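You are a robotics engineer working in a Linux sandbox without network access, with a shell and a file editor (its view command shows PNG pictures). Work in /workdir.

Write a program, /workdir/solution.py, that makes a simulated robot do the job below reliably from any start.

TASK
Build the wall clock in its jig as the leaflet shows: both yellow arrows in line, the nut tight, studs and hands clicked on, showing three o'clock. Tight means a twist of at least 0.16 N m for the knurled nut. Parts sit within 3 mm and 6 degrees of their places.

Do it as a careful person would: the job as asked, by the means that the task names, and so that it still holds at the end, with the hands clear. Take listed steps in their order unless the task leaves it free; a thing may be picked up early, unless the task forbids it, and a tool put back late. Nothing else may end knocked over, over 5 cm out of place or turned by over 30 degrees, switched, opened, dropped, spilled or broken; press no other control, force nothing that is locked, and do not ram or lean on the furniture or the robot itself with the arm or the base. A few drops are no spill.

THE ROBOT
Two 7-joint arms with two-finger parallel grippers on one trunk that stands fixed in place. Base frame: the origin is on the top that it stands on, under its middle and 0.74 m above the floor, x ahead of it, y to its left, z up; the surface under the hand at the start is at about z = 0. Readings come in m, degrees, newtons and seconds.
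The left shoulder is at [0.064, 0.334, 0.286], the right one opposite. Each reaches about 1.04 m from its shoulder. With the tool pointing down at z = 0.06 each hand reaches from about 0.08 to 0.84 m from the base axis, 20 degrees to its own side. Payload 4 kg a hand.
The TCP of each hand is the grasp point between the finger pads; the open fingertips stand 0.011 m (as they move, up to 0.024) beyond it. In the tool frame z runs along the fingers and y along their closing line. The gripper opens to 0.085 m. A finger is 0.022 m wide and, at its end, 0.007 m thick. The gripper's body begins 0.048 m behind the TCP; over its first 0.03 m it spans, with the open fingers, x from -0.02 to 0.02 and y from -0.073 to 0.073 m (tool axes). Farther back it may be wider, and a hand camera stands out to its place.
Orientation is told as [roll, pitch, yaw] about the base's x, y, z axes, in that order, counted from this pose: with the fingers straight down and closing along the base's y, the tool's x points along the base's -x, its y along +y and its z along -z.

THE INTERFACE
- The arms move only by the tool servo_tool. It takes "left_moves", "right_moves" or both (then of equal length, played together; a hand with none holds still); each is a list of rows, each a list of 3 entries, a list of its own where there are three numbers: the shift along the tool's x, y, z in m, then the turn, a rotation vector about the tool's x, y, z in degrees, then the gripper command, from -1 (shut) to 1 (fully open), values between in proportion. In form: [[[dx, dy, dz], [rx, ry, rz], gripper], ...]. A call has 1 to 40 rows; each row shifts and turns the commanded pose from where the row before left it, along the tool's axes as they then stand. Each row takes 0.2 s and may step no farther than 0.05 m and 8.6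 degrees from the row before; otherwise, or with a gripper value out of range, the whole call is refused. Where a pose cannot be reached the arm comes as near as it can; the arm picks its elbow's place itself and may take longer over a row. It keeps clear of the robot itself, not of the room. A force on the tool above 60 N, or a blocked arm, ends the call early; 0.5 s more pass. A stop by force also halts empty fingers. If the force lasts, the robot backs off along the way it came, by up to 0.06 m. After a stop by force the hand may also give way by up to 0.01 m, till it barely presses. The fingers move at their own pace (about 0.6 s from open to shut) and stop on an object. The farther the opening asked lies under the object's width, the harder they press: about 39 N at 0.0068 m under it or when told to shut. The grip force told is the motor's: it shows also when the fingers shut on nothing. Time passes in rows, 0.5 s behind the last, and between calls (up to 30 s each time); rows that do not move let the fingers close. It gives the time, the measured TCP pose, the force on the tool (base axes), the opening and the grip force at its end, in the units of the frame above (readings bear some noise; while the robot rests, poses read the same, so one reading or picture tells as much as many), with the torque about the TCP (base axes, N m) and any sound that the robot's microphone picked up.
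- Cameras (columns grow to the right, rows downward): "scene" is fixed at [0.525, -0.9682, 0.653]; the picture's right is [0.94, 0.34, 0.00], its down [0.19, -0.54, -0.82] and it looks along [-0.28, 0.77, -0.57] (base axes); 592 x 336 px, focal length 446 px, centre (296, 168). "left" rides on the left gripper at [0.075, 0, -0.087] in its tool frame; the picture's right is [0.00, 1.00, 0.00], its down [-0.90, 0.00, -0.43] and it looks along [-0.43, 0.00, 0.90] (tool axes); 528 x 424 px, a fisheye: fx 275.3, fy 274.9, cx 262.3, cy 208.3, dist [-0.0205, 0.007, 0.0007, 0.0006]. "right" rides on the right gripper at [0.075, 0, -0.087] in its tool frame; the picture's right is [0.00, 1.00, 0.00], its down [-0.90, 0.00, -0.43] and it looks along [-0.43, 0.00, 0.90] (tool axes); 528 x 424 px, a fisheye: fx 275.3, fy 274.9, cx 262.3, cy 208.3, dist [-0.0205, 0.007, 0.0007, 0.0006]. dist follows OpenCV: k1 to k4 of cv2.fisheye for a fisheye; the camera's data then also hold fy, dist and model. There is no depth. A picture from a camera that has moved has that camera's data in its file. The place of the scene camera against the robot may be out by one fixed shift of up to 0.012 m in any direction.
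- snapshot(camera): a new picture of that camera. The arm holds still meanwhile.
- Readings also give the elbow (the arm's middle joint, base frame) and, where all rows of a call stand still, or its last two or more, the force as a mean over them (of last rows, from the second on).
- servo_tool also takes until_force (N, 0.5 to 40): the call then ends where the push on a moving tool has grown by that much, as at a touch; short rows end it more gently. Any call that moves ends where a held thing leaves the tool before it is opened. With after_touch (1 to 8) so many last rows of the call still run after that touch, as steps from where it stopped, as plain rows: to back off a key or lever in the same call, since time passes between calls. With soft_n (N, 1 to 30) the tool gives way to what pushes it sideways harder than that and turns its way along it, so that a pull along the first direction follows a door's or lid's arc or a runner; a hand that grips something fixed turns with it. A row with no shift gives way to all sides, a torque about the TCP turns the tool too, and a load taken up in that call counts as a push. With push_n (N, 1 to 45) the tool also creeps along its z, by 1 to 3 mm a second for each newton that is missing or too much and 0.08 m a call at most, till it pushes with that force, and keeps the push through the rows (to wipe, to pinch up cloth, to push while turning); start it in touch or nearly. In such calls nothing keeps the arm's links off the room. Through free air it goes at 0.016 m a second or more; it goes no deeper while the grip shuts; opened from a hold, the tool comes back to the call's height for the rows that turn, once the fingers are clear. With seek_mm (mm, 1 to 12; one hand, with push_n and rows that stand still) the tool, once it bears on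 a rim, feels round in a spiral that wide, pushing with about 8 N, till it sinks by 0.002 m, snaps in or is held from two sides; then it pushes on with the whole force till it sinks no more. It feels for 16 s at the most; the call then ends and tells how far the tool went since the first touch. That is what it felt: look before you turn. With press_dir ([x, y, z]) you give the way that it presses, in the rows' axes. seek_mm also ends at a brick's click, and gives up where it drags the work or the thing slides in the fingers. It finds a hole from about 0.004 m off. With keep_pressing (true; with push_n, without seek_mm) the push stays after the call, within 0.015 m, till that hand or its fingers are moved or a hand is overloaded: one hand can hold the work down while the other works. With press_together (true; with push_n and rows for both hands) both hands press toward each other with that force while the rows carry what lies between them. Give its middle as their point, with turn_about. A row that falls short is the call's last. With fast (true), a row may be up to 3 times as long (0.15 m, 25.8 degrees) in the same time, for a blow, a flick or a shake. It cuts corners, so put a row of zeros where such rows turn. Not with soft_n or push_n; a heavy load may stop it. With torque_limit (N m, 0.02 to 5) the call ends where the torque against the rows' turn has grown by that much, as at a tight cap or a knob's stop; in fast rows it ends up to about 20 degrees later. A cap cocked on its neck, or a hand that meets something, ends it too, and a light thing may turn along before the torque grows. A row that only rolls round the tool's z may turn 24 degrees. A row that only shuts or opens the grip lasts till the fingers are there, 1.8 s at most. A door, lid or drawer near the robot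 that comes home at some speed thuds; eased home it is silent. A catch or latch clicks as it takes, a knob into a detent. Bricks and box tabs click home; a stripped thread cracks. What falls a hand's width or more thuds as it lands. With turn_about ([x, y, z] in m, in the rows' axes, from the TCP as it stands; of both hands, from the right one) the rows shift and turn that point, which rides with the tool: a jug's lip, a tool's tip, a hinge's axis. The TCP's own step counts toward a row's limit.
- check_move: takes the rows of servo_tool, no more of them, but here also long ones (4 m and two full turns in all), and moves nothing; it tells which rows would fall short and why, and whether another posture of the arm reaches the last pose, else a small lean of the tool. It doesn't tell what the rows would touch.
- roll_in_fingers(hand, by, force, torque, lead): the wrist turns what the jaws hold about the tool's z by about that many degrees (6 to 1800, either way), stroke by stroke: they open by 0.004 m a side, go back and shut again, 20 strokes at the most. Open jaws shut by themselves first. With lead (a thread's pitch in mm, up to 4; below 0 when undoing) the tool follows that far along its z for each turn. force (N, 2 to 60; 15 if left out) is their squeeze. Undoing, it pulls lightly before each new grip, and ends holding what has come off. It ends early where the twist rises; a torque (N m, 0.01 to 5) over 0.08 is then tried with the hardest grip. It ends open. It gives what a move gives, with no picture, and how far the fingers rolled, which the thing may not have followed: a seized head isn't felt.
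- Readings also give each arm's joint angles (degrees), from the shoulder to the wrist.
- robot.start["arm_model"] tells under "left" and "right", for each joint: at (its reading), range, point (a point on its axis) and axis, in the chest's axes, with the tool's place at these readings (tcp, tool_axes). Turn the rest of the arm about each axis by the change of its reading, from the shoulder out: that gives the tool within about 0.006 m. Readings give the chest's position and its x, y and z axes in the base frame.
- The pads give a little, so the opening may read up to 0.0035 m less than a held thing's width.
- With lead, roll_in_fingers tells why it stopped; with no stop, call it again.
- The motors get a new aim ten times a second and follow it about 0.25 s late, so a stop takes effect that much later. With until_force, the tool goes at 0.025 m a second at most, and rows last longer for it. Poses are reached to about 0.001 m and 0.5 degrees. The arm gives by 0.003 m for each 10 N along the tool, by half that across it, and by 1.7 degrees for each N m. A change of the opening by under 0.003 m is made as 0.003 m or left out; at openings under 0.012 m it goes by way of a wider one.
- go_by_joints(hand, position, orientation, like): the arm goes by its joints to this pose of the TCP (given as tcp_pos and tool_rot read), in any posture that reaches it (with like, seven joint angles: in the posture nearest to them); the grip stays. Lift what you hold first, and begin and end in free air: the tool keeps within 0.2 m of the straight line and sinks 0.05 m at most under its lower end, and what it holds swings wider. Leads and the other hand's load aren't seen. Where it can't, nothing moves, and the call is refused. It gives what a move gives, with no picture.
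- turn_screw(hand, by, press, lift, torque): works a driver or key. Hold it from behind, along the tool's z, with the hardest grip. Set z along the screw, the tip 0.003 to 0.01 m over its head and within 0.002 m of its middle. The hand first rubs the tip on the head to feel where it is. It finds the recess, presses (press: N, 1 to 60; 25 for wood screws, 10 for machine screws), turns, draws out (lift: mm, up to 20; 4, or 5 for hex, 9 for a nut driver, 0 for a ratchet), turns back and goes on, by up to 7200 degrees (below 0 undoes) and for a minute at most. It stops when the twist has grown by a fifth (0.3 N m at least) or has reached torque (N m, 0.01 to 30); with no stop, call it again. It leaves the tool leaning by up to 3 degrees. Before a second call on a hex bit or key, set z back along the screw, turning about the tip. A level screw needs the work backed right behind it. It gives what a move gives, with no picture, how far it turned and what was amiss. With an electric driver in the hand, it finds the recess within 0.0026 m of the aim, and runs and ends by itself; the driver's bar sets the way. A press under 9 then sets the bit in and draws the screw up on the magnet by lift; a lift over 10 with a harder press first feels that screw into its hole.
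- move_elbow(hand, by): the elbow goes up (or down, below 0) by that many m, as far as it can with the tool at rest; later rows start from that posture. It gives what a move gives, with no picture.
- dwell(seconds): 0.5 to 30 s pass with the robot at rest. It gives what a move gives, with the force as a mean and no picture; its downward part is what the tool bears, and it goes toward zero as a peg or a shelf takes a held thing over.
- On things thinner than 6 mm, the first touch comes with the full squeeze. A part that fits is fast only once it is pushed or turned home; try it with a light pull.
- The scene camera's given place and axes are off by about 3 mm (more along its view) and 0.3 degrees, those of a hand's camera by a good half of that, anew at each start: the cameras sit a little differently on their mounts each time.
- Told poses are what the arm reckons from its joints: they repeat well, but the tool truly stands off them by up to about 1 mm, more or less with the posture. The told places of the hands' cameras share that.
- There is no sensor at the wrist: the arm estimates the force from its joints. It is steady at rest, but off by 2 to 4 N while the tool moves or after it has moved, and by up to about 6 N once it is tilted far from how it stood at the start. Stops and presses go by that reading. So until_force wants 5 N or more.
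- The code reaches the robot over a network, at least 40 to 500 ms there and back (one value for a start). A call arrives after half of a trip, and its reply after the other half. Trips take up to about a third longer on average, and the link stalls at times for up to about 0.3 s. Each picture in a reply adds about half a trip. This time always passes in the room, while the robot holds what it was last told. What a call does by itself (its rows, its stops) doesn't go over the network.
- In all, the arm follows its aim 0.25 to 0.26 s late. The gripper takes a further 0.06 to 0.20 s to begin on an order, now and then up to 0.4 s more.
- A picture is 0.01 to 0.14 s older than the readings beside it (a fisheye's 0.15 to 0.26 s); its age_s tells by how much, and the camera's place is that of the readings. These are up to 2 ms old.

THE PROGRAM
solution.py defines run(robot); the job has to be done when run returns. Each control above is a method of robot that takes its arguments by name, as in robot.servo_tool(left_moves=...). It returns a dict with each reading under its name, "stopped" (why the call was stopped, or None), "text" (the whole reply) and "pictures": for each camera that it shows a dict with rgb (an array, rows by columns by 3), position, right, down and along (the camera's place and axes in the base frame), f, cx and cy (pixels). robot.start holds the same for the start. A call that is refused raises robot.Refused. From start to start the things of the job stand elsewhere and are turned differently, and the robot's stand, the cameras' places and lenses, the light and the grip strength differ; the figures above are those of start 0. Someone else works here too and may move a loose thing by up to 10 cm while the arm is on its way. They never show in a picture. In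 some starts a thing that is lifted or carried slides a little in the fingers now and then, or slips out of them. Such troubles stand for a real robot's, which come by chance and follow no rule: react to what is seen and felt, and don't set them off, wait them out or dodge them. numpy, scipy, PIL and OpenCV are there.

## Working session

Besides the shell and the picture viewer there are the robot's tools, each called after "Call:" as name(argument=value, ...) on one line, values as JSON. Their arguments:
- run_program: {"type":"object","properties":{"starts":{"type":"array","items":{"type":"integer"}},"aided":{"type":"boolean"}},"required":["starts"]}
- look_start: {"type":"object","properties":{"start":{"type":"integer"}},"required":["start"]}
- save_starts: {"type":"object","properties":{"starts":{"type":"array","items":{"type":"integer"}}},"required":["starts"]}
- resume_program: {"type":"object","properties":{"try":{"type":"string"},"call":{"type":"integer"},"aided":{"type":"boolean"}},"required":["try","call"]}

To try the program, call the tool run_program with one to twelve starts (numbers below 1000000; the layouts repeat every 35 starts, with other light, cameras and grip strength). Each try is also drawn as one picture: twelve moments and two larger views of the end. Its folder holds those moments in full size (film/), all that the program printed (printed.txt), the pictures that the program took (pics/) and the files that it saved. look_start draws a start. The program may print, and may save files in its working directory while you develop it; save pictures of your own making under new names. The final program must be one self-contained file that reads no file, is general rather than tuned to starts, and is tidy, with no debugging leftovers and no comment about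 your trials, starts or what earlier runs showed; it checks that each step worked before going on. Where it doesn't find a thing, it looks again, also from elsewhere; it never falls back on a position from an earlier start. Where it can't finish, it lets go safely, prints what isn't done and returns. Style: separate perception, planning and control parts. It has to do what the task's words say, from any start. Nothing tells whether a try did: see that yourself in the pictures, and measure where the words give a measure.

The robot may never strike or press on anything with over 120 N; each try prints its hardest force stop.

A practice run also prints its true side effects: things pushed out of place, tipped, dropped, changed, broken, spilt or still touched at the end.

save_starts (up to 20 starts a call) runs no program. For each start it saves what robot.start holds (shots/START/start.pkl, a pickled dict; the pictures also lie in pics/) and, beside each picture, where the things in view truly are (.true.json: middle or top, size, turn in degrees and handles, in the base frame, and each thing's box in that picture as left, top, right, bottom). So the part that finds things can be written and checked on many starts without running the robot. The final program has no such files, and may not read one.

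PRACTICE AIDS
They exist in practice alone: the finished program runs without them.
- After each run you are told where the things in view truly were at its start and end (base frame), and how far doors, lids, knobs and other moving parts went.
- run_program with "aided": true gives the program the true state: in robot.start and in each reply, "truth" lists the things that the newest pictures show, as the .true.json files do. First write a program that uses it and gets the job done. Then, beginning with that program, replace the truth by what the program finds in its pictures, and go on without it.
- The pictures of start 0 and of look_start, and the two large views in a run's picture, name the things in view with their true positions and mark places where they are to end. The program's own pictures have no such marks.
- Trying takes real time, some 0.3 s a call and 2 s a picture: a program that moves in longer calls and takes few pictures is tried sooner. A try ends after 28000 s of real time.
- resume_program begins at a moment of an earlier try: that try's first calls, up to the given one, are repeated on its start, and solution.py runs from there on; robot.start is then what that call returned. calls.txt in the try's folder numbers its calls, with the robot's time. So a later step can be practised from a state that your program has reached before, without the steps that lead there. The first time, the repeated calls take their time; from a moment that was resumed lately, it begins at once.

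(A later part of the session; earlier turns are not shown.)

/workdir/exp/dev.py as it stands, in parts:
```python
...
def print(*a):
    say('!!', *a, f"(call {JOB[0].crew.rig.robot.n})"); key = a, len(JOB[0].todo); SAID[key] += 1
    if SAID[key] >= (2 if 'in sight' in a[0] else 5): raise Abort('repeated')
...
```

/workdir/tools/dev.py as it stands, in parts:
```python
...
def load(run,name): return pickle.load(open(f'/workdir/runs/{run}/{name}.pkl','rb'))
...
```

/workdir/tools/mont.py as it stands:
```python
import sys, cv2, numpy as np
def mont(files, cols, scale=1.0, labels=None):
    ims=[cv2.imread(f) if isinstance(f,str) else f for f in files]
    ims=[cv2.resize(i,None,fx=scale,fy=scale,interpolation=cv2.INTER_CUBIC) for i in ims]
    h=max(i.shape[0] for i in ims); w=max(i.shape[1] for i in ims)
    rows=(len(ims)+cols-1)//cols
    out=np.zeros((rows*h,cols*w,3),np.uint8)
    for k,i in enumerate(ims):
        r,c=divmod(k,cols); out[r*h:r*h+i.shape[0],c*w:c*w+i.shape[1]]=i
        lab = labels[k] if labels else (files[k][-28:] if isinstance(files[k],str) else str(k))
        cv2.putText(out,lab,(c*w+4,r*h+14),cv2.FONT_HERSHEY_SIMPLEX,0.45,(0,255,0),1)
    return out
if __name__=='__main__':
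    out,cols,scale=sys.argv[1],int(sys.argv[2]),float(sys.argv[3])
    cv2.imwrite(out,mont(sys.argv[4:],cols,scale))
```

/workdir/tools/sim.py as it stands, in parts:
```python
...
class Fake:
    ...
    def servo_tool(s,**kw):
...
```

```bash
cd /workdir && cat tools/lg.sh; awk '/#1414 /,/#1446 /' runs/035_start189/log.txt | cut -c1-260 | head -50
```

```text
#!/bin/bash
# lg.sh run [from-call]: short log
awk -v from="${2:-0}" '/^  #/{split($1,a,"#"); on=(a[2]+0>=from)} on||from==0{print}' /workdir/runs/$1/log.txt | grep -v 'snapshot' | sed -E "s/(left|right) joints allow a turn about the tool's z of: \[[^]]*\]( \| )?//g; s/ q=\[[^]]*\]//g; s/stopped in row ([0-9]+) \((left|right) hand\): the force on the tool changed by as much as was asked; the commanded pose now lies on the row's line, as far along as the tool got/STOP\1/g; s/servo_tool //; s/ +/ /g" | grep -v -E '^ TEXT ?(STOP[0-9]*)?$' | cut -c1-${3:-330}
  #1414 servo_tool {} t=2847.9 l n=1 p=[267.8 -86.8 164.4] r=[0.1, -0.2, 148.8] F=[1.6, -1.8, -1.7] w=0.0256 g=0.1 q=[ 47  32 -24  94  15  57 -45] 
     TEXT stops so far: 1, the hardest at 60 N
  #1415 servo_tool {} t=2849.5 l n=5 p=[288.1 -94.4 142.7] r=[0.1, 0.2, 130.1] F=[-0.4, 1.2, 0.0] w=0.0256 g=0.2 q=[ 44  36 -28  93  19  56 -28] 
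     TEXT stops so far: 1, the hardest at 60 N
  #1416 dwell {'seconds': 0.5} t=2850.6 
     TEXT stops so far: 1, the hardest at 60 N
  #1417 snapshot {'camera': 'left'} t=None 
> refit v1417 True disc@[-0.3  0.1 52.1] tilt 0 yaw -0.8 tr 1.00 cpu 0.3
  #1418 servo_tool {} t=2852.3 l n=3 p=[287.7 -94.  114.8] r=[0.0, -0.3, 130.2] F=[1.5, -0.1, -1.9] w=0.0256 g=0.1 q=[ 45  39 -26  94  20  52 -29] 
     TEXT stops so far: 1, the hardest at 60 N
  #1419 servo_tool {'until_force': 6.0} t=2853.7 l n=4 p=[288.2 -94.  102.1] r=[0.0, -0.2, 130.2] F=[1.8, 0.0, -2.1] w=0.0256 g=0.1 q=[ 45  40 -26  95  21  50 -30] 
     TEXT stops so far: 1, the hardest at 60 N
  #1420 servo_tool {} t=2854.9 l n=1 p=[288.2 -94.  103.3] r=[0.0, -0.3, 130.2] F=[1.5, -0.2, -2.2] w=0.0144 g=32.6 q=[ 45  40 -26  95  21  50 -30] 
     TEXT stops so far: 1, the hardest at 60 N
  #1421 servo_tool {} t=2855.7 l n=1 p=[288.2 -93.7 103.3] r=[-0.1, -0.1, 134.6] F=[-0.6, 2.1, -0.9] w=0.0144 g=32.7 q=[ 46  39 -25  95  20  50 -33] 
     TEXT stops so far: 1, the hardest at 60 N
  #1422 servo_tool {} t=2856.8 l n=3 p=[288.4 -94.3 103.3] r=[0.0, 0.2, 135.1] F=[0.6, 1.1, -1.4] w=0.0144 g=33.0 q=[ 46  39 -24  96  20  50 -34] 
     TEXT stops so far: 1, the hardest at 60 N
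  #1423 servo_tool {} t=2857.8 l n=1 p=[288.3 -94.4 103.2] r=[0.0, 0.2, 134.6] F=[0.4, 0.1, -1.8] w=0.024 g=0.1 q=[ 46  39 -24  96  20  50 -34] 
     TEXT stops so far: 1, the hardest at 60 N
  #1424 servo_tool {} t=2859.0 l n=2 p=[288.3 -94.2 142.7] r=[0.0, 0.2, 134.6] F=[-0.3, -1.0, -1.6] w=0.024 g=0.0 q=[ 45  36 -26  93  18  55 -32] 
     TEXT stops so far: 1, the hardest at 60 N
  #1425 servo_tool {} t=2860.2 l n=3 p=[274.4 -79.8 164.9] r=[0.0, 0.3, 134.6] F=[1.1, -1.2, -1.9] w=0.024 g=0.1 q=[ 45  32 -27  95  17  57 -32] 
     TEXT stops so far: 1, the hardest at 60 N
  #1426 dwell {'seconds': 0.5} t=2861.3 
     TEXT stops so far: 1, the hardest at 60 N
  #1427 snapshot {'camera': 'left'} t=None 
> refit v1427 True disc@[-0.4  0.2 52.1] tilt 0 yaw -1.7 tr 1.00 cpu 0.3
> hand v1427 hour hand score 0.69 yaw -3.9 cpu 0.9
  #1428 servo_tool {} t=2863.5 l n=1 p=[274.4 -80.3 164.7] r=[0.0, 0.2, 134.6] F=[1.0, -0.8, -1.9] w=0.024 g=0.1 q=[ 45  32 -27  95  17  57 -32] 
     TEXT stops so far: 1, the hardest at 60 N
  #1429 servo_tool {} t=2864.7 l n=3 p=[288.2 -94.7 142.2] r=[-0.1, -0.2, 129.6] F=[0.1, -0.1, -1.4] w=0.024 g=0.0 q=[ 45  36 -27  92  19  56 -27] 
     TEXT stops so far: 1, the hardest at 60 N
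  #1430 dwell {'seconds': 0.5} t=2865.8 
     TEXT stops so far: 1, the hardest at 60 N
  #1431 snapshot {'camera': 'left'} t=None 
> refit v1431 True disc@[-0.2  0.2 52.1] tilt 0 yaw -1.7 tr 1.00 cpu 0.3
  #1432 servo_tool {} t=2867.5 l n=3 p=[288.2 -93.6 114.4] r=[0.0, -0.1, 129.6] F=[-1.5, -1.8, -1.5] w=0.024 g=0.1 q=[ 44  39 -27  95  22  52 -30] 
     TEXT stops so far: 1, the hardest at 60 N
  #1433 servo_tool {'until_force': 6.0} t=2868.9 l n=4 p=[287.9 -93.6 102.8] r=[-0.1, -0.1, 129.6] F=[1.4, -0.7, -1.0] w=0.024 g=0.1 q=[ 45  40 -27  95  22  50 -30] 
     TEXT stops so far: 1, the hardest at 60 N
  #1434 servo_tool {} t=2870.1 l n=1 p=[288.1 -93.6 103. ] r=[-0.1, -0.1, 129.6] F=[1.6, -0.8, -0.9] w=0.0144 g=32.7 q=[ 45  40 -27  95  22  50 -30] 
     TEXT stops so far: 1, the hardest at 60 N
  #1435 servo_tool {} t=2870.8 l n=1 p=[288.1 -93.4 103. ] r=[-0.1, -0.1, 134.1] F=[0.2, -1.0, -0.6] w=0.0144 g=33.0 q=[ 45  39 -26  95  21  50 -34] 
     TEXT stops so far: 1, the hardest at 60 N
  #1436 servo_tool {} t=2872.0 l n=3 p=[288.2 -93.8 103. ] r=[0.1, -0.2, 134.7] F=[1.2, 0.2, -2.0] w=0.0144 g=33.0 q=[ 45  39 -26  95  21  50 -34] 
     TEXT stops so far: 1, the hardest at 60 N
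  #1437 servo_tool {} t=2873.0 l n=1 p=[287.8 -94.1 103. ] r=[0.1, -0.2, 134.6] F=[1.0, -0.6, -2.1] w=0.024 g=0.1 q=[ 46  40 -26  95  21  50 -34] 
     TEXT stops so far: 1, the hardest at 60 N
  #1438 servo_tool {} t=2874.0 l n=2 p=[288.2 -94.  143.6] r=[0.1, -0.1, 134.6] F=[2.5, 0.0, -1.3] w=0.024 g=0.0 q=[ 44  36 -27  93  18  56 -32] 
```

```bash
cd /workdir && cat exp/rec.py | head -150; cat exp/dev.py
```

```text
import pickle, time, os, traceback
np.set_printoptions(suppress=True, linewidth=200, precision=2)
LOG = open('log.txt', 'w')
def say(*a):
    LOG.write(' '.join(map(str, a)) + '\n'); LOG.flush()
class Rec:
    def __init__(s, robot):
        s.r = robot; s.Refused = robot.Refused; s.n = 0; s.start = dict(robot.start); s.truth = {}; s.last_truth = None
    def __getattr__(s, name):
        def f(**kw):
            try: rep = getattr(s.r, name)(**kw)
            except s.r.Refused as e: say('  REFUSED', name, e, {k: np.round(v, 3).tolist() for k, v in kw.items() if k in ('position', 'orientation', 'like')}); raise
            s.n += 1
            if name == 'snapshot': s.last_truth = rep.get('truth')
            hands = [h for h in ('left', 'right') if h + '_moves' in kw or kw.get('hand') == h]
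            opt = {k: v for k, v in kw.items() if 'moves' not in k and k not in ('position', 'orientation', 'like', 'hand')}
            say(f"  #{s.n} {name} {opt} t={rep.get('time_s')}", *[f"{h[0]} n={len(kw.get(h+'_moves',[]))} p={np.array(rep[h+'_tcp_pos'])*1000} r={rep[h+'_tool_rot']} F={rep[h+'_wrist_force']} w={rep[h+'_width']} g={rep[h+'_gripper_force']} q={np.round(rep[h+'_joint angles']).astype(int)}" for h in hands], rep['stopped'] or '')
            extra = [l for l in rep['text'].split('\n') if not l.startswith(('left_', 'right_', 'time_s', 'chest', 'truth')) and 'joints allow' not in l]
            if name != 'snapshot' and extra: say('     TEXT', ' | '.join(extra)[:500])
            return rep
        return f
_look = Arm.look
def look(self):
    v = _look(self); rec = self.rig.robot; pic = dict(self.rig.readings['pictures'][self.hand])
    pic['png'] = cv2.imencode('.png', np.asarray(pic.pop('rgb'), np.uint8))[1]
    v.name = f'v{rec.n:04d}'
    pickle.dump(dict(pic=pic, tool=(v.tool.p, v.tool.R), cam=(v.camera.p, v.camera.R), opening=v.opening, truth=rec.last_truth, hand=self.hand), open(v.name + '.pkl', 'wb'))
    return v
Arm.look = look
_job_run = run
def things_true(rec):
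    t = rec.last_truth or []
    return t.get('things', t) if isinstance(t, dict) else t
def jl(scene, p): return np.round(scene.jig.local(p) * 1000, 1)
def desc(scene, part): return f"{part.kind.name}@{jl(scene, part.pose.p)} tilt {part.pose.tilt:.0f} yaw {wrap((heading(part.pose.axis) if part.kind.spins else part.pose.yaw) - scene.jig.yaw):.1f} tr {part.trust:.2f}"
def state_of(job):
    sc = job.scene; P = lambda p: (p.p, p.R); names = {id(v): k for k, v in globals().items() if isinstance(v, (Shape, Kind))}
    return dict(jig=P(sc.jig), leaflet=P(sc.room[1][1]), fixtures=[(names[id(s)], P(p)) for s, p in sc.fixtures],
                loose=[(names[id(p.kind)], P(p.pose), p.trust, p.measured) for p in sc.loose], built=[(names[id(p.kind)], P(p.pose)) for p in sc.built],
                mounts=[P(a.mount) for a in (job.crew.left, job.crew.right)], todo=len(job.todo), active=job.crew.active.hand,
                parked=[a.hand for a in job.crew.parked], joints=[a.joints for a in (job.crew.left, job.crew.right)], call=job.crew.rig.robot.n)
def trace(cls, name, before=None, after=None):
    f = getattr(cls, name)
    def g(*a, **k):
        if before: say(before(*a, **k))
        t = time.process_time(); r = f(*a, **k)
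        if after: say(after(r, *a, **k), f'cpu {time.process_time() - t:.1f}')
        return r
    setattr(cls, name, g)
JOB = []
def _ckpt(job, seat):
    pickle.dump(state_of(job), open(f'state{job.crew.rig.robot.n:04d}.pkl', 'wb'))
    return f"== {seat.name} t={job.crew.rig.readings['time_s']:.0f} call {job.crew.rig.robot.n}"
trace(Job, '_install', _ckpt)
def _save(): pickle.dump(state_of(JOB[0]), open(f'state{JOB[0].crew.rig.robot.n:04d}.pkl', 'wb')); return ''
trace(Job, '_clear_jig', lambda job: _save() + f"== clear t={job.crew.rig.readings['time_s']:.0f} call {job.crew.rig.robot.n}")
trace(GraspPlanner, 'stroke', None, lambda r, s, part: '> stroke ' + (f"{r[0].hand} from {jl(s.scene, r[2].start.p)} way {np.round(s.scene.jig.R.T @ r[2].way * 1000)} open {r[2].opening} press {r[2].press}" if r else 'none'))
trace(Scene, 'find_hand', None, lambda r, s, k, seat, v: f"> hand {v[0].name} {k.name} score {r.score:.2f} yaw {wrap(r.pose.yaw - seat.yaw):.1f}")
trace(Handler, '_straighten', None, lambda r, *a: f"> straighten {r}")
trace(Handler, 'carry_out', lambda s, t: _save() + f"> move {desc(s.scene, t.part)} -> {t.goal.name if isinstance(t.goal, Seat) else 'rest ' + str(t.goal.tilt)} {t.arm.hand} cost {t.cost:.1f} slant {t.grasp.slant:.0f} spare {t.grasp.spare * 1000:.1f} w {t.grasp.grip.width * 1000:.1f}")
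trace(Handler, 'shove', lambda s, part: _save() + f"> shove {desc(s.scene, part)}", lambda r, s, part: f"> shoved {r}")
trace(Handler, 'finish', lambda s, seat, part: f"> finish {desc(s.scene, part)}")
trace(Scene, 'confirm', None, lambda r, s, part, v: f"> confirm {v.name} {r} {desc(s, part)}")
trace(Scene, 'refit_clock', None, lambda r, s, v, *a: f"> refit {v.name} {r} {desc(s, s.base)}")
trace(Scene, 'find_on_seat', None, lambda r, s, k, seat, v: f"> onseat {[x.name for x in v]} {k.name} score {r.score:.2f} off {np.round(seat.local(r.pose.p) * 1000, 1)} yaw {wrap(r.pose.yaw - seat.yaw):.1f}")
trace(Scene, 'take_stock', None, lambda r, s, vs, place, rad, hints, lenient: f"> stock {[v.name for v in vs]} at {jl(s, place)}: {[f'{h.kind.name[:4]} {h.trust:.2f}' for h in hints]} " + '; '.join(desc(s, p) for p in s.loose if apart(p.middle, place) < rad + 0.02))
trace(Finder, '_search', lambda s, kind, place, spared: f"> search {kind.name} missing {s.scene.missing(kind)} spared {spared}")
trace(Finder, 'take_inventory', None, lambda r, s: '> inventory ' + ' '.join(f"{k.name}:{len(s.scene.lying(k))}" for k in SMALL_KINDS + [DISC_KIND]) + f" fixtures {len(s.scene.fixtures)}")
trace(DiscCarrier, '_see', None, lambda r, s, guess: f"> disc seen {jl(s.scene, r.p)} yaw {wrap(r.yaw - s.scene.jig.yaw):.1f} tilt {r.tilt:.1f} guess {jl(s.scene, guess.p)}")
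_ml = measure_load
def measure_load(view, load):
    f = _ml(view, load); say(f"> load {view.name} {load.kind.name} score {f.score:.2f} shift {np.round((f.pose.p - load.pose.p) * 1000, 1)} turn {np.round(turn_vector(f.pose.R @ load.pose.R.T), 1)}"); return f
_init = Job.__init__
def _job_init(s, robot): _init(s, robot); JOB.append(s)
Job.__init__ = _job_init
SAID = collections.Counter()
class Abort(Exception): pass
def print(*a):
    say('!!', *a, f"(call {JOB[0].crew.rig.robot.n})"); key = a, len(JOB[0].todo); SAID[key] += 1
    if SAID[key] >= (2 if 'in sight' in a[0] else 5): raise Abort('repeated')
_call = Rig.call
def call(s, control, **k):
    if s.readings['time_s'] > TIME_CAP and not SAID['cap']: SAID['cap'] = 1; raise Abort('time')
    return _call(s, control, **k)
Rig.call = call
TIME_CAP = 3100
def run(robot):
    rec = Rec(robot)
    try: _job_run(rec)
    except Abort as e: say('!! ABORT', e)
    except Exception: say('!! CRASH', traceback.format_exc())
    job = JOB[0]; say('!! END', job.crew.rig.readings['time_s'], 'cpu', time.process_time(), 'MB', __import__('resource').getrusage(0).ru_maxrss // 1024)
    try: job.crew.look_at(job.scene.jig.p + Z * 0.095, (0.2, 0.24))
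    except Exception as e: say('no last look', e)
```

```bash
cd /workdir; grep -l 'heard: pop' runs/*/log.txt; for f in $(grep -l 'heard: pop' runs/*/log.txt | tail -5); do echo $f; grep -B7 -A12 'heard: pop' $f | grep -v 'stops so far: [0-9]*, the hardest at [0-9]* N$' | sed -E 's/ q=\[[^]]*\]//' | cut -c1-170 | head -24; done
```

```text
runs/034_start158/log.txt
runs/034_start158/log.txt
  #1257 dwell {'seconds': 0.5} t=2979.3 
  #1258 snapshot {'camera': 'left'} t=None 
> refit v1258 True disc@[ 0.1 -0.4 52. ] tilt 0 yaw 0.2 tr 1.00 cpu 0.3
  #1259 servo_tool {} t=2981.6 l n=3 p=[ 323.9 -128.5  122.9] r=[0.1, 0.1, -140.8] F=[1.2, 0.1, 0.7] w=0.0256 g=0.0 
  #1260 servo_tool {'until_force': 6.0} t=2983.4 l n=5 p=[ 324.2 -129.   110.8] r=[0.1, 0.1, -140.8] F=[1.4, 0.9, 1.4] w=0.0256 g=0.1 
  #1261 servo_tool {} t=2984.7 l n=1 p=[ 324.1 -129.   111.2] r=[0.1, 0.1, -140.8] F=[1.2, 1.3, 1.7] w=0.0144 g=19.8 
  #1262 servo_tool {} t=2985.8 l n=1 p=[ 324.1 -129.1  111.2] r=[0.1, 0.1, -135.0] F=[0.5, -0.5, -0.3] w=0.0144 g=19.6 
     TEXT heard: pop
  #1263 servo_tool {} t=2987.0 l n=1 p=[ 324.2 -129.   111.2] r=[0.1, 0.1, -135.0] F=[0.5, -0.5, -0.3] w=0.0244 g=0.0 
     TEXT heard: snap
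  #1264 servo_tool {} t=2988.3 l n=2 p=[ 323.7 -128.6  151.4] r=[0.2, 0.1, -135.0] F=[1.6, 0.2, -1.6] w=0.0244 g=0.1 
  #1265 servo_tool {} t=2990.0 l n=4 p=[ 315.4 -146.7  172. ] r=[-0.3, -0.1, -124.7] F=[2.2, 0.9, -0.3] w=0.0244 g=0.0 
  #1266 dwell {'seconds': 0.5} t=2991.3 
  #1267 snapshot {'camera': 'left'} t=None 
> refit v1267 True disc@[ 0.2 -0.6 52. ] tilt 0 yaw 0.8 tr 1.00 cpu 0.3
> hand v1267 minute hand score 0.47 yaw -1.3 cpu 0.8
  #1268 go_by_joints {} t=2995.7 l n=0 p=[431.3 106.  462.2] r=[12.7, -6.8, -95.8] F=[-0.7, -0.1, -0.8] w=0.0244 g=0.0 
  #1269 go_by_joints {} t=2998.2 l n=0 p=[246.2 328.3 626.4] r=[26.6, -12.1, -67.3] F=[1.7, 0.2, 1.1] w=0.0244 g=0.0 
!! The clock is built. (call 1269)
!! END 2998.2 cpu 360.341641163 MB 189
```

```bash
cd /workdir && for r in runs/03[3-5]_start*; do n=$(grep -c '^> hand' $r/log.txt); if [ $n -gt 0 ]; then echo "$r $(grep '^> hand' $r/log.txt | awk '{printf "%s:%s(%s) ", substr($4,1,1), $9, $7}')"; fi; done; sed -n '/#1394 /,/#1413 /p' runs/035_start189/log.txt | grep -v 'stops so far: [0-9]*, the hardest at [0-9]* N$' | sed -E 's/ q=\[[^]]*\]//' | cut -c1-200;  sed -n '/#1250 /,/#1258 /p' runs/034_start158/log.txt | grep -v 'stops so far: [0-9]*, the hardest at [0-9]* N$' | sed -E 's/ q=\[[^]]*\]//' | cut -c1-200
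```

```text
runs/034_start141 h:-2.1(0.66) m:0.3(0.48) 
runs/034_start142 h:-0.3(0.64) m:0.7(0.29) m:0.3(0.39) 
runs/034_start157 h:3.7(0.74) h:3.7(0.73) h:3.7(0.70) h:3.8(0.71) h:3.9(0.65) h:3.4(0.55) h:3.2(0.54) h:3.6(0.53) h:3.9(0.54) h:3.8(0.54) h:3.7(0.53) h:3.5(0.54) h:3.2(0.54) h:3.9(0.53) h:3.0(0.55) h:2.9(0.52) 
runs/034_start158 h:-0.1(0.65) m:-6.0(0.51) m:-1.3(0.47) 
runs/034_start161 h:-0.4(0.67) m:-1.1(0.51) 
runs/034_start163 h:-3.1(0.64) h:-3.3(0.70) h:-3.0(0.69) h:-3.0(0.69) h:-3.1(0.70) h:-3.1(0.70) h:-2.9(0.76) h:-2.6(0.74) h:-2.7(0.71) h:-2.9(0.75) h:-2.6(0.75) h:-2.9(0.71) h:-3.2(0.73) h:-2.8(0.74) h:-2.7(0.72) h:-2.9(0.74) 
runs/035_start188 h:3.7(0.71) m:-3.3(0.52) 
runs/035_start189 h:-4.0(0.67) h:-3.9(0.69) h:-4.0(0.69) h:-3.9(0.71) h:-3.6(0.70) 
runs/035_start191 h:4.3(0.70) m:-1.3(0.67) 
runs/035_start197 h:-1.3(0.67) m:0.2(0.19) m:0.1(0.26) m:0.1(0.33) 
runs/035_start203 h:-2.1(0.55) m:-2.0(0.53) 
runs/035_start204 h:2.6(0.73) m:-1.3(0.40) 
runs/035_start205 h:2.2(0.73) m:1.6(0.18) m:1.1(0.05) m:1.1(0.06) m:1.0(0.06) m:1.0(0.18) 
  #1394 servo_tool {} t=2815.8 l n=3 p=[307.5 -21.8 136.6] r=[-0.1, 0.1, -104.4] F=[0.2, 0.4, -2.1] w=0.024 g=0.1 
== hour hand t=2816 call 1394
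> move hour hand@[ -51.  -184.7   18.1] tilt 0 yaw -102.5 tr 0.71 -> hour hand left cost 1.2 slant 0 spare 6.0 w 14.0
  #1395 servo_tool {} t=2818.0 l n=1 p=[307.4 -21.7 136.1] r=[-0.2, 0.1, -104.4] F=[0.2, 0.4, -1.9] w=0.0268 g=0.1 
  #1396 servo_tool {} t=2822.3 l n=17 p=[ 382.6 -260.1   87.7] r=[0.1, 0.0, 137.4] F=[0.0, 0.9, -1.6] w=0.0268 g=0.0 
  #1397 dwell {'seconds': 0.5} t=2823.4 
  #1398 snapshot {'camera': 'left'} t=None 
> confirm v1398 True hour hand@[ -51.9 -183.9   18.1] tilt 0 yaw -102.5 tr 0.71 cpu 0.2
  #1399 servo_tool {} t=2824.5 l n=1 p=[ 381.9 -260.7   87.8] r=[0.1, -0.1, 137.5] F=[-0.2, -0.3, -2.5] w=0.0268 g=0.0 
  #1400 servo_tool {'until_force': 8.0} t=2828.1 l n=15 p=[ 382.4 -260.    44.4] r=[0.0, -0.1, 137.5] F=[0.8, -0.1, -0.9] w=0.0268 g=0.0 
  #1401 servo_tool {'until_force': 6.0} t=2829.9 l n=6 p=[ 382.  -260.3   41.6] r=[0.0, 0.0, 137.5] F=[-0.4, 0.3, 2.6] w=0.0272 g=0.4 
  #1402 servo_tool {} t=2831.3 l n=1 p=[ 381.5 -260.8   42.1] r=[0.1, 0.3, 137.5] F=[0.4, -2.1, 0.6] w=0.014 g=33.2 
  #1403 servo_tool {} t=2832.3 l n=2 p=[ 381.2 -260.    90.2] r=[0.0, 0.1, 137.5] F=[0.2, -2.6, -1.6] w=0.014 g=32.2 
  #1404 servo_tool {} t=2834.7 l n=8 p=[288.1 -94.2 131.1] r=[-0.1, 0.1, 151.1] F=[1.3, -1.5, -2.2] w=0.014 g=32.4 
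  #1405 dwell {'seconds': 0.5} t=2835.7 
  #1406 snapshot {'camera': 'left'} t=None 
> load v1406 hour hand score 0.59 shift [-0.4 -0.1  0. ] turn [ 0.  -0.1 -0.9]
> refit v1406 True disc@[-0.3  0.4 52.1] tilt 0 yaw -0.4 tr 1.00 cpu 0.3
  #1407 servo_tool {} t=2837.6 l n=3 p=[286.9 -93.7 117.5] r=[-0.1, 0.4, 148.7] F=[0.8, -1.6, -1.1] w=0.014 g=33.2 
  #1408 servo_tool {'until_force': 18.0} t=2841.2 l n=18 p=[288.5 -94.6  99.9] r=[0.0, 0.9, 148.8] F=[-0.6, -0.9, -0.4] w=0.0136 g=32.8 stopped in row 15 (left hand): the force on the tool changed by 
     TEXT heard: snap | stops so far: 1, the hardest at 60 N | stopped in row 15 (left hand): the force on the tool changed by as much as was asked; the commanded pose now lies on the row's line, as f
  #1409 servo_tool {} t=2842.2 l n=1 p=[287.6 -95.2  99.9] r=[-0.2, 0.4, 148.8] F=[0.1, -0.1, -1.4] w=0.0256 g=0.0 
  #1410 servo_tool {} t=2843.4 l n=3 p=[286.9 -95.  144.6] r=[-0.1, 0.5, 148.8] F=[2.1, -1.2, -1.8] w=0.0256 g=0.2 
  #1411 servo_tool {} t=2844.6 l n=3 p=[267.4 -86.9 164.2] r=[0.1, -0.1, 148.8] F=[1.9, -1.8, -1.2] w=0.0256 g=0.0 
  #1412 dwell {'seconds': 0.5} t=2845.7 
  #1413 snapshot {'camera': 'left'} t=None 
  #1250 servo_tool {} t=2968.8 l n=1 p=[ 323.8 -128.8  109.1] r=[0.1, -0.7, -120.3] F=[1.2, 0.5, 0.3] w=0.0256 g=0.0 
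  #1251 servo_tool {} t=2970.2 l n=3 p=[ 324.  -128.6  154.1] r=[0.1, -0.7, -120.3] F=[0.3, 0.1, 0.6] w=0.0256 g=0.1 
  #1252 servo_tool {} t=2971.7 l n=3 p=[ 317.1 -147.2  172.7] r=[0.0, -0.2, -120.3] F=[0.0, -0.1, 0.5] w=0.0256 g=0.0 
  #1253 dwell {'seconds': 0.5} t=2973.1 
  #1254 snapshot {'camera': 'left'} t=None 
> refit v1254 True disc@[ 0.2 -0.3 52. ] tilt 0 yaw 0.1 tr 1.00 cpu 0.3
> hand v1254 minute hand score 0.51 yaw -6.0 cpu 0.9
  #1255 servo_tool {} t=2975.9 l n=1 p=[ 316.9 -147.3  172.5] r=[-0.1, -0.2, -120.3] F=[-0.2, 0.2, 0.4] w=0.0256 g=0.0 
  #1256 servo_tool {} t=2977.9 l n=5 p=[ 323.8 -128.7  150.2] r=[0.0, 0.1, -140.8] F=[1.5, 0.7, 1.9] w=0.0256 g=0.1 
  #1257 dwell {'seconds': 0.5} t=2979.3 
  #1258 snapshot {'camera': 'left'} t=None 
```

```bash
cd /workdir && cat > /tmp/h.py <<'E'
exec(open('/workdir/tools/dev.py').read())
import re
for r in sorted(glob.glob('/workdir/runs/03[2-5]_start*')):
    r=r.split('/')[-1]; L=open(f'/workdir/runs/{r}/log.txt').read()
    out=[]
    for kind in ('hour hand','minute hand'):
        lo=re.findall(r'> load (v\d+) '+kind+r' score (\S+) shift .*? turn \[(.*?)\]',L); ha=re.findall(r'> hand (v\d+) '+kind+r' score (\S+) yaw (\S+)',L)
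        if not lo or not ha: continue
        a=load(r,lo[-1][0]); b=load(r,ha[0][0])
        def T(d,n):
            t=d['truth'] or []; t=t.get('things',t) if isinstance(t,dict) else t
            x=[x for x in t if n in x['name']]
            return x[0].get('turn_deg',x[0].get('turn',x[0].get('yaw_deg'))) if x else None
        n=int(lo[-1][0][1:])
        rs=re.findall(r'#(%d|%d) servo_tool .*? r=\[(.*?)\]'%(n-2,n+2),L)
        out.append(f"{kind[0]}: before {T(a,kind)} disc {T(a,'disc')} mv {T(a,'movement')} toolturn {float(rs[1][1].split(',')[2])-float(rs[0][1].split(',')[2]):.1f} | after {T(b,kind)} disc {T(b,'disc')} mv {T(b,'movement')} seen {ha[0][2]} loadturn {lo[-1][2].split()[-1]}")
    for o in out: print(r,o)
print(load(r,lo[-1][0])['truth'] if False else '')
d=load('035_start189','v1406'); t=d['truth']; t=t.get('things',t) if isinstance(t,dict) else t; print([x for x in t if 'hour hand' in x['name']])
E
python3 /tmp/h.py
```

```text
034_start141 h: before None disc None mv None toolturn -0.9 | after None disc None mv None seen -2.1 loadturn -0.2
034_start141 m: before None disc None mv None toolturn -0.6 | after None disc None mv None seen 0.3 loadturn -0.6
034_start142 h: before None disc None mv None toolturn 0.8 | after None disc None mv None seen -0.3 loadturn 1.3
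034_start142 m: before None disc None mv None toolturn -6.0 | after None disc None mv None seen 0.7 loadturn -5.7
034_start157 h: before None disc None mv None toolturn 0.5 | after None disc None mv None seen 3.7 loadturn 0.9Traceback (most recent call last):
  File "/tmp/h.py", line 16, in <module>
    out.append(f"{kind[0]}: before {T(a,kind)} disc {T(a,'disc')} mv {T(a,'movement')} toolturn {float(rs[1][1].split(',')[2])-float(rs[0][1].split(',')[2]):.1f} | after {T(b,kind)} disc {T(b,'disc')} mv {T(b,'movement')} seen {ha[0][2]} loadturn {lo[-1][2].split()[-1]}")
                                                                                                       ~~^^^
IndexError: list index out of range
```

```bash
cd /workdir && python3 - <<'E'
import pickle
d=pickle.load(open('runs/035_start189/v1406.pkl','rb')); t=d['truth']; t=t.get('things',t) if isinstance(t,dict) else t; print([x for x in t if 'hour hand' in x['name']])
E
```

```text
[{'name': 'hour hand', 'centre': [0.303, -0.108, 0.111], 'size': [0.054, 0.014, 0.007], 'yaw': -43.0, 'tilt': 1, 'foot_top_z': [0.107, 0.114]}]
```

```bash
cd /workdir && sed -i "s/return x\[0\].get('turn_deg'.*/return x[0].get('yaw') if x else None/; s/toolturn {float(rs.*:.1f} |/|/" /tmp/h.py && python3 /tmp/h.py | head -30
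```

```text
034_start141 h: before -45.0 disc -46.0 mv -46.0 | after -48.0 disc -45.0 mv -45.0 seen -2.1 loadturn -0.2
034_start141 m: before -45.0 disc -45.0 mv -45.0 | after -45.0 disc -45.0 mv -45.0 seen 0.3 loadturn -0.6
034_start142 h: before -46.0 disc -46.0 mv -45.0 | after -46.0 disc -46.0 mv -45.0 seen -0.3 loadturn 1.3
034_start142 m: before -40.0 disc -46.0 mv -45.0 | after -46.0 disc -46.0 mv -45.0 seen 0.7 loadturn -5.7
034_start157 h: before -47.0 disc -46.0 mv -45.0 | after -42.0 disc -46.0 mv -45.0 seen 3.7 loadturn 0.9
034_start158 h: before -43.0 disc -45.0 mv -45.0 | after -45.0 disc -45.0 mv -45.0 seen -0.1 loadturn -0.2
034_start158 m: before -45.0 disc -45.0 mv -45.0 | after -51.0 disc -45.0 mv -45.0 seen -6.0 loadturn -0.3
034_start161 h: before -92.0 disc -91.0 mv -90.0 | after -92.0 disc -92.0 mv -90.0 seen -0.4 loadturn 0.3
034_start161 m: before -95.0 disc -92.0 mv -90.0 | after -93.0 disc -92.0 mv -90.0 seen -1.1 loadturn 3.1
034_start163 h: before -45.0 disc -47.0 mv -45.0 | after -49.0 disc -46.0 mv -45.0 seen -3.1 loadturn 0.
035_start188 h: before -46.0 disc -45.0 mv -45.0 | after -41.0 disc -45.0 mv -45.0 seen 3.7 loadturn 0.5
035_start188 m: before -45.0 disc -45.0 mv -45.0 | after -48.0 disc -45.0 mv -45.0 seen -3.3 loadturn 0.3
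035_start189 h: before -43.0 disc -45.0 mv -44.0 | after -50.0 disc -46.0 mv -45.0 seen -4.0 loadturn -0.9
035_start191 h: before -53.0 disc -46.0 mv -44.0 | after -42.0 disc -46.0 mv -45.0 seen 4.3 loadturn 8.6
035_start191 m: before -46.0 disc -46.0 mv -45.0 | after -48.0 disc -46.0 mv -45.0 seen -1.3 loadturn -11.9
035_start197 h: before -48.0 disc -45.0 mv -44.0 | after -46.0 disc -45.0 mv -45.0 seen -1.3 loadturn 3.8
035_start197 m: before -40.0 disc -45.0 mv -45.0 | after -45.0 disc -45.0 mv -45.0 seen 0.2 loadturn -5.6
035_start203 h: before -46.0 disc -45.0 mv -45.0 | after -48.0 disc -45.0 mv -45.0 seen -2.1 loadturn 0.7
035_start203 m: before -47.0 disc -45.0 mv -45.0 | after -48.0 disc -45.0 mv -45.0 seen -2.0 loadturn 1.
035_start204 h: before -46.0 disc -46.0 mv -45.0 | after -43.0 disc -46.0 mv -45.0 seen 2.6 loadturn -0.
035_start204 m: before -40.0 disc -46.0 mv -45.0 | after -47.0 disc -46.0 mv -45.0 seen -1.3 loadturn -5.1
035_start205 h: before -44.0 disc -44.0 mv -44.0 | after -42.0 disc -44.0 mv -44.0 seen 2.2 loadturn 0.
035_start205 m: before -43.0 disc -44.0 mv -44.0 | after -44.0 disc -45.0 mv -45.0 seen 1.6 loadturn -1.1

[{'name': 'hour hand', 'centre': [0.303, -0.108, 0.111], 'size': [0.054, 0.014, 0.007], 'yaw': -43.0, 'tilt': 1, 'foot_top_z': [0.107, 0.114]}]
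```

```bash
cd /workdir && cat tools/build.py; sed -n '1400,1412p' runs/035_start189/calls.txt | cut -c1-150; ls exp
```

```text
"""build.py [exp files...]: concatenates src (and experiment files) into solution.py"""
import sys, glob
files=sorted(glob.glob('/workdir/src/[0-9]*.py'))
out=''.join(open(f).read() for f in files)
for f in sys.argv[1:]: out+='\n\n'+open(f).read()
open('/workdir/solution.py','w').write(out)
compile(out,'solution.py','exec'); print(len(out.splitlines()),'lines')
1400 2828.1 s servo_tool
1401 2829.9 s servo_tool
1402 2831.3 s servo_tool
1403 2832.3 s servo_tool
1404 2834.7 s servo_tool
1405 2835.7 s dwell
1406 2835.8 s snapshot
1407 2837.6 s servo_tool
1408 2841.2 s servo_tool
1409 2842.2 s servo_tool
1410 2843.4 s servo_tool
1411 2844.6 s servo_tool
1412 2845.7 s dwell
a1.py
a10.py
a11.py
a2.py
a3.py
a4.py
a5.py
a6.py
a7.py
a8.py
a9.py
b1.py
base.py
dev.py
e1.py
e2.py
e3.py
e4.py
g1.py
g2.py
kin.py
lab.py
p1.py
rec.py
scatter.py
```

```bash
cd /workdir && cat > solution.py <<'E'
import numpy as np
def run(robot):
    def tr(rep):
        t=rep.get('truth') or []; t=t.get('things',t) if isinstance(t,dict) else t
        return ' '.join(f"{x['name'][:6]} {x['yaw']} t{x.get('tilt')} z{x['foot_top_z'][0]}" for x in t if any(n in x['name'] for n in ('hour hand','disc','movement')))
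    def go(rows,tag='',**k):
        r=robot.servo_tool(left_moves=rows,**k); robot.dwell(seconds=0.5); s=robot.snapshot(camera='left')
        heard=[l for l in r['text'].split('\n') if 'heard' in l]
        print(tag,np.round(np.array(r['left_tcp_pos'])*1000,1),r['left_tool_rot'][2],'F',r['left_wrist_force'],'M',r['left_moment'],r['left_width'],heard,bool(r['stopped']),tr(s))
        return r
    for i in range(11):
        r=go([[[0,0,0.002],[0,0,0],-1]],f'down{i}',until_force=18)
        if 'snap' in r['text']: break
    for i in range(6):
        go([[[0,0,0],[0,0,-4],-1]],f'turn{i}')
    for i in range(2):
        go([[[0,0,0],[0,0,2],-1]],f'back{i}')
    go([[[0,0,0],[0,0,0],-0.4]],'open')
E
```

```text
(no output)
```

Call:
resume_program(try="035_start189", call=1407, aided=true)

```text
start 189: the program ran to its end; ended at 2890 s after 60 calls; force stops 0; side effects: none; picture: runs/036_start189/film.png
truly, at the start (base frame, m): clock movement middle [0.198, -0.242, 0.026], turned 131.0 degrees; rubber washer middle [0.32, -0.267, 0.019], turned -45.0 degrees; poured disc middle [0.179, 0.101, 0.057], turned -20.0 degrees; steel washer middle [0.357, -0.303, 0.019], turned -45.0 degrees; knurled nut middle [0.394, -0.34, 0.022], turned 45.0 degrees; hour hand middle [0.394, -0.277, 0.022], turned -57.0 degrees; minute hand middle [0.417, -0.247, 0.026], turned -136.0 degrees; gold hour stud middle [0.591, -0.174, 0.008], turned -8.0 degrees; white hour stud middle [0.236, -0.186, 0.006], turned -78.0 degrees; white hour stud middle [0.242, -0.332, 0.006], turned -43.0 degrees; gold hour stud middle [0.536, -0.316, 0.008], turned 125.0 degrees; white hour stud middle [0.343, 0.006, 0.006], turned -115.0 degrees; white hour stud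 middle [0.172, -0.019, 0.006], turned 85.0 degrees; gold hour stud middle [0.363, -0.457, 0.008], turned 31.0 degrees; white hour stud middle [0.138, -0.098, 0.006], turned -138.0 degrees; white hour stud middle [0.289, 0.061, 0.006], turned 142.0 degrees
truly, at the end (base frame, m): clock movement middle [0.295, -0.088, 0.066], turned -45.0 degrees; poured disc middle [0.288, -0.094, 0.059], turned -46.0 degrees; knurled nut middle [0.288, -0.094, 0.071], turned 54.0 degrees; hour hand middle [0.305, -0.105, 0.081], turned -33.0 degrees; minute hand middle [0.417, -0.247, 0.026], turned -136.0 degrees; gold hour stud middle [0.235, -0.145, 0.067], turned -4.0 degrees; white hour stud middle [0.18, -0.214, 0.006], turned 31.0 degrees; white hour stud middle [0.36, -0.114, 0.067], turned 52.0 degrees; gold hour stud middle [0.34, -0.147, 0.067], turned 152.0 degrees; white hour stud middle [0.309, -0.023, 0.067], turned 115.0 degrees; white hour stud middle [0.191, -0.222, 0.006], turned -170.0 degrees; gold hour stud middle [0.237, -0.041, 0.067], turned 45.0 degrees; white hour stud middle [0.183, -0.036, 0.006], turned 85.0 degrees; white hour stud middle [0.307, -0.165, 0.067], turned -172.0 degrees; gold hour stud middle [0.342, -0.042, 0.067], turned -98.0 degrees; white hour stud middle [0.36, -0.076, 0.067], turned -56.0 degrees
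-94.4 109.4] 148.9 F [0.7, -0.2, -1.7] M [0.06, -0.04, -0.07] 0.014 [] False clock  -44.0 t0 z0.04 poured -45.0 t0 z0.052 hour h -44.0 t2 z0.085
down5 [287.  -94.7 107.8] 148.9 F [1.0, -0.3, -0.6] M [-0.02, -0.21, 0.06] 0.014 [] False clock  -44.0 t0 z0.04 poured -45.0 t0 z0.052 hour h -44.0 t2 z0.083
down6 [287.  -94.7 107.8] 148.9 F [0.6, 0.9, 2.6] M [0.0, -0.2, 0.06] 0.014 [] False clock  -44.0 t0 z0.04 poured -45.0 t0 z0.052 hour h -44.0 t2 z0.083
down7 [287.1 -94.6 107.7] 148.9 F [0.0, 1.8, 6.4] M [0.05, -0.18, 0.06] 0.014 [] False clock  -44.0 t0 z0.04 poured -45.0 t0 z0.052 hour h -44.0 t2 z0.083
down8 [287.2 -94.7 107.1] 148.9 F [-0.1, 2.5, 8.6] M [0.04, -0.17, 0.07] 0.0136 [] False clock  -44.0 t0 z0.04 poured -45.0 t0 z0.052 hour h -50.0 t5 z0.079
down9 [287.5 -94.7 106.8] 148.9 F [-0.5, 3.7, 11.9] M [0.05, -0.14, 0.07] 0.0136 [] False clock  -44.0 t0 z0.04 poured -45.0 t0 z0.052 hour h -50.0 t5 z0.079
down10 [287.7 -94.7 106.6] 148.9 F [-1.2, 4.8, 15.9] M [0.1, -0.14, 0.06] 0.0136 [] False clock  -45.0 t0 z0.04 poured -45.0 t0 z0.052 hour h -51.0 t9 z0.075
turn0 [287.4 -94.  101. ] 152.8 F [-1.2, 1.7, 5.8] M [0.12, -0.38, -0.14] 0.0136 [] False clock  -45.0 t0 z0.04 poured -46.0 t0 z0.052 hour h -47.0 t6 z0.072
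turn1 [287.3 -94.1 101. ] 156.5 F [-0.1, 1.7, 5.9] M [0.15, -0.05, 0.03] 0.0136 [] False clock  -45.0 t0 z0.04 poured -46.0 t0 z0.052 hour h -44.0 t6 z0.072
turn2 [287.4 -94.1 101. ] 160.9 F [-1.1, 2.2, 5.3] M [0.01, -0.46, 0.06] 0.0136 [] False clock  -45.0 t0 z0.04 poured -46.0 t0 z0.052 hour h -39.0 t6 z0.072
turn3 [287.3 -94.2 101.1] 164.7 F [-0.8, 2.9, 5.5] M [-0.11, -0.45, 0.11] 0.0136 [] False clock  -45.0 t0 z0.04 poured -46.0 t0 z0.052 hour h -36.0 t6 z0.072
turn4 [287.4 -94.3 101.1] 168.5 F [-1.4, 1.8, 5.0] M [0.19, -0.28, -0.05] 0.0136 [] False clock  -45.0 t0 z0.04 poured -46.0 t0 z0.052 hour h -32.0 t6 z0.072
turn5 [287.4 -94.3 101. ] 172.7 F [-0.8, 2.6, 6.0] M [-0.16, -0.41, 0.01] 0.0136 [] False clock  -45.0 t0 z0.04 poured -46.0 t0 z0.052 hour h -28.0 t6 z0.072
back0 [287.5 -94.3 101. ] 170.9 F [0.2, 0.2, 5.0] M [0.12, -0.19, 0.0] 0.0136 [] False clock  -45.0 t0 z0.04 poured -46.0 t0 z0.052 hour h -29.0 t6 z0.072
back1 [287.6 -94.3 101. ] 168.7 F [0.5, 1.1, 5.5] M [0.27, -0.23, -0.02] 0.0136 [] False clock  -45.0 t0 z0.04 poured -46.0 t0 z0.052 hour h -32.0 t6 z0.072
open [287.2 -94.6 102.8] 168.6 F [-0.6, -0.5, -1.2] M [0.2, -0.29, -0.03] 0.0256 [] False clock  -45.0 t0 z0.04 poured -46.0 t0 z0.052 hour h -33.0 t0 z0.077
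```

```bash
cd /workdir && cat > solution.py <<'E'
import numpy as np
def run(robot):
    def tr(rep):
        t=rep.get('truth') or []; t=t.get('things',t) if isinstance(t,dict) else t
        return ' '.join(f"{x['name'][:2]} {x['yaw']:.0f} t{x.get('tilt')} z{x['foot_top_z'][0]}" for x in t if any(n in x['name'] for n in ('hour hand','disc','movement')))
    def go(rows,tag='',**k):
        r=robot.servo_tool(left_moves=rows,**k); robot.dwell(seconds=0.5); s=robot.snapshot(camera='left')
        heard=[l for l in r['text'].split('\n') if 'heard' in l]
        print(tag,np.round(np.array(r['left_tcp_pos'])*1000,1),r['left_tool_rot'][2],'Fz',r['left_wrist_force'][2],'Mz',r['left_moment'][2],r['left_width'],heard,tr(s))
        return r
    go([[[0,0,0.002],[0,0,0],-1]]*8,'down',until_force=18)
    go([[[0,0,0],[0,0,0],-0.4]],'open')
    go([[[0,0,0],[0,0,0],-1]],'shut')
    go([[[0,0,0.002],[0,0,0],-1]]*8,'down',until_force=18)
    go([[[0,0,0],[0,0,0],-0.4]],'open')
    go([[[0,0,-0.003],[0,0,0],-0.4]],'up')
    go([[[0,0,0],[0,0,0],-1]],'shut')
    for i in range(6):
        go([[[0,0,0],[0,0,-4],-1]],f'turn{i}')
    for i in range(2):
        go([[[0,0,0],[0,0,3],-1]],f'back{i}')
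    go([[[0,0,0],[0,0,0],-0.4]],'open')
E
```

```text
(no output)
```

Call:
resume_program(try="035_start189", call=1407, aided=true)

```text
start 189: the program ran to its end; ended at 2886 s after 48 calls; force stops 0; side effects: none; picture: runs/037_start189/film.png
truly, at the start (base frame, m): clock movement middle [0.198, -0.242, 0.026], turned 131.0 degrees; rubber washer middle [0.32, -0.267, 0.019], turned -45.0 degrees; poured disc middle [0.179, 0.101, 0.057], turned -20.0 degrees; steel washer middle [0.357, -0.303, 0.019], turned -45.0 degrees; knurled nut middle [0.394, -0.34, 0.022], turned 45.0 degrees; hour hand middle [0.394, -0.277, 0.022], turned -57.0 degrees; minute hand middle [0.417, -0.247, 0.026], turned -136.0 degrees; gold hour stud middle [0.591, -0.174, 0.008], turned -8.0 degrees; white hour stud middle [0.236, -0.186, 0.006], turned -78.0 degrees; white hour stud middle [0.242, -0.332, 0.006], turned -43.0 degrees; gold hour stud middle [0.536, -0.316, 0.008], turned 125.0 degrees; white hour stud middle [0.343, 0.006, 0.006], turned -115.0 degrees; white hour stud middle [0.172, -0.019, 0.006], turned 85.0 degrees; gold hour stud middle [0.363, -0.457, 0.008], turned 31.0 degrees; white hour stud middle [0.138, -0.098, 0.006], turned -138.0 degrees; white hour stud middle [0.289, 0.061, 0.006], turned 142.0 degrees
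truly, at the end (base frame, m): clock movement middle [0.295, -0.088, 0.066], turned -45.0 degrees; poured disc middle [0.288, -0.094, 0.059], turned -46.0 degrees; knurled nut middle [0.288, -0.094, 0.071], turned 54.0 degrees; hour hand middle [0.3, -0.11, 0.081], turned -53.0 degrees; minute hand middle [0.417, -0.247, 0.026], turned -136.0 degrees; gold hour stud middle [0.235, -0.145, 0.067], turned -4.0 degrees; white hour stud middle [0.18, -0.214, 0.006], turned 31.0 degrees; white hour stud middle [0.36, -0.114, 0.067], turned 52.0 degrees; gold hour stud middle [0.34, -0.147, 0.067], turned 152.0 degrees; white hour stud middle [0.309, -0.023, 0.067], turned 115.0 degrees; white hour stud middle [0.191, -0.222, 0.006], turned -170.0 degrees; gold hour stud middle [0.237, -0.041, 0.067], turned 45.0 degrees; white hour stud middle [0.183, -0.036, 0.006], turned 85.0 degrees; white hour stud middle [0.307, -0.165, 0.067], turned -172.0 degrees; gold hour stud middle [0.342, -0.042, 0.067], turned -98.0 degrees; white hour stud middle [0.36, -0.076, 0.067], turned -56.0 degrees
down [287.2 -94.8 107.5] 148.9 Fz 7.4 Mz -0.08 0.014 [] cl -44 t0 z0.04 po -45 t0 z0.052 ho -45 t1 z0.083
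open [287.1 -94.5 107.2] 148.9 Fz -0.5 Mz 0.03 0.026 [] cl -44 t0 z0.04 po -45 t0 z0.052 ho -52 t0 z0.077
shut [287.8 -94.1 108.3] 149.0 Fz 1.1 Mz 0.03 0.0032 [] cl -45 t0 z0.04 po -46 t0 z0.052 ho -53 t0 z0.077
down [287.3 -93.6 108.1] 148.9 Fz 0.2 Mz 0.11 0.0032 [] cl -45 t0 z0.04 po -46 t0 z0.052 ho -53 t0 z0.077
open [286.5 -94.5 108.2] 148.9 Fz -1.5 Mz 0.06 0.026 [] cl -45 t0 z0.04 po -46 t0 z0.052 ho -53 t0 z0.077
up [286.7 -94.5 111.5] 148.9 Fz -2.5 Mz -0.03 0.026 [] cl -45 t0 z0.04 po -46 t0 z0.052 ho -53 t0 z0.077
shut [287.1 -93.9 110.9] 149.0 Fz -2.1 Mz 0.13 0.0032 [] cl -45 t0 z0.04 po -46 t0 z0.052 ho -53 t0 z0.077
turn0 [287.4 -94.2 110.9] 152.6 Fz -1.3 Mz 0.03 0.0032 [] cl -45 t0 z0.04 po -46 t0 z0.052 ho -53 t0 z0.077
turn1 [287.5 -94.2 110.9] 156.7 Fz -0.9 Mz 0.08 0.0032 [] cl -45 t0 z0.04 po -46 t0 z0.052 ho -53 t0 z0.077
turn2 [287.3 -94.2 110.9] 160.9 Fz -2.5 Mz 0.04 0.0032 [] cl -45 t0 z0.04 po -46 t0 z0.052 ho -53 t0 z0.077
turn3 [287.2 -94.2 110.9] 164.6 Fz -2.9 Mz -0.01 0.0032 [] cl -45 t0 z0.04 po -46 t0 z0.052 ho -53 t0 z0.077
turn4 [287.3 -94.2 110.9] 169.0 Fz -2.6 Mz -0.09 0.0032 [] cl -45 t0 z0.04 po -46 t0 z0.052 ho -53 t0 z0.077
turn5 [287.2 -94.3 110.9] 172.5 Fz -1.9 Mz 0.03 0.0032 [] cl -45 t0 z0.04 po -46 t0 z0.052 ho -53 t0 z0.077
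back0 [287.2 -94.2 110.9] 170.0 Fz -0.7 Mz 0.01 0.0032 [] cl -45 t0 z0.04 po -46 t0 z0.052 ho -53 t0 z0.077
back1 [287.2 -94.2 110.9] 166.8 Fz -0.2 Mz 0.01 0.0032 [] cl -45 t0 z0.04 po -46 t0 z0.052 ho -53 t0 z0.077
open [287.2 -94.2 110.8] 166.9 Fz -0.5 Mz 0.0 0.026 [] cl -45 t0 z0.04 po -46 t0 z0.052 ho -53 t0 z0.077
```

```bash
cd /workdir && cat > solution.py <<'E'
import numpy as np
def run(robot):
    def tr(rep):
        t=rep.get('truth') or []; t=t.get('things',t) if isinstance(t,dict) else t
        return ' '.join(f"{x['name'][:2]} {x['yaw']:.0f} t{x.get('tilt')} z{x['foot_top_z'][0]}" for x in t if any(n in x['name'] for n in ('hour hand','disc','movement')))
    def go(rows,tag='',**k):
        r=robot.servo_tool(left_moves=rows,**k); s=robot.snapshot(camera='left')
        heard=[l for l in r['text'].split('\n') if 'heard' in l]
        print(tag,np.round(np.array(r['left_tcp_pos'])*1000,1),r['left_tool_rot'][2],'Fz',r['left_wrist_force'][2],'Mz',r['left_moment'][2],r['left_width'],heard,tr(s))
        return r
    go([[[0,0,0.002],[0,0,0],-1]]*18,'down',until_force=18)
    go([[[0,0,0],[0,0,0],-0.4]],'open')
    go([[[0,0,-0.003],[0,0,0],-0.4]],'up')
    go([[[0,0,0],[0,0,0],-1]],'shut')
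    for i in range(6):
        go([[[0,0,0],[0,0,-4],-1]],f'turn{i}')
    for i in range(1):
        go([[[0,0,0],[0,0,3],-1]],f'back{i}')
    go([[[0,0,0],[0,0,0],-0.4]],'open')
E
```

```text
(no output)
```

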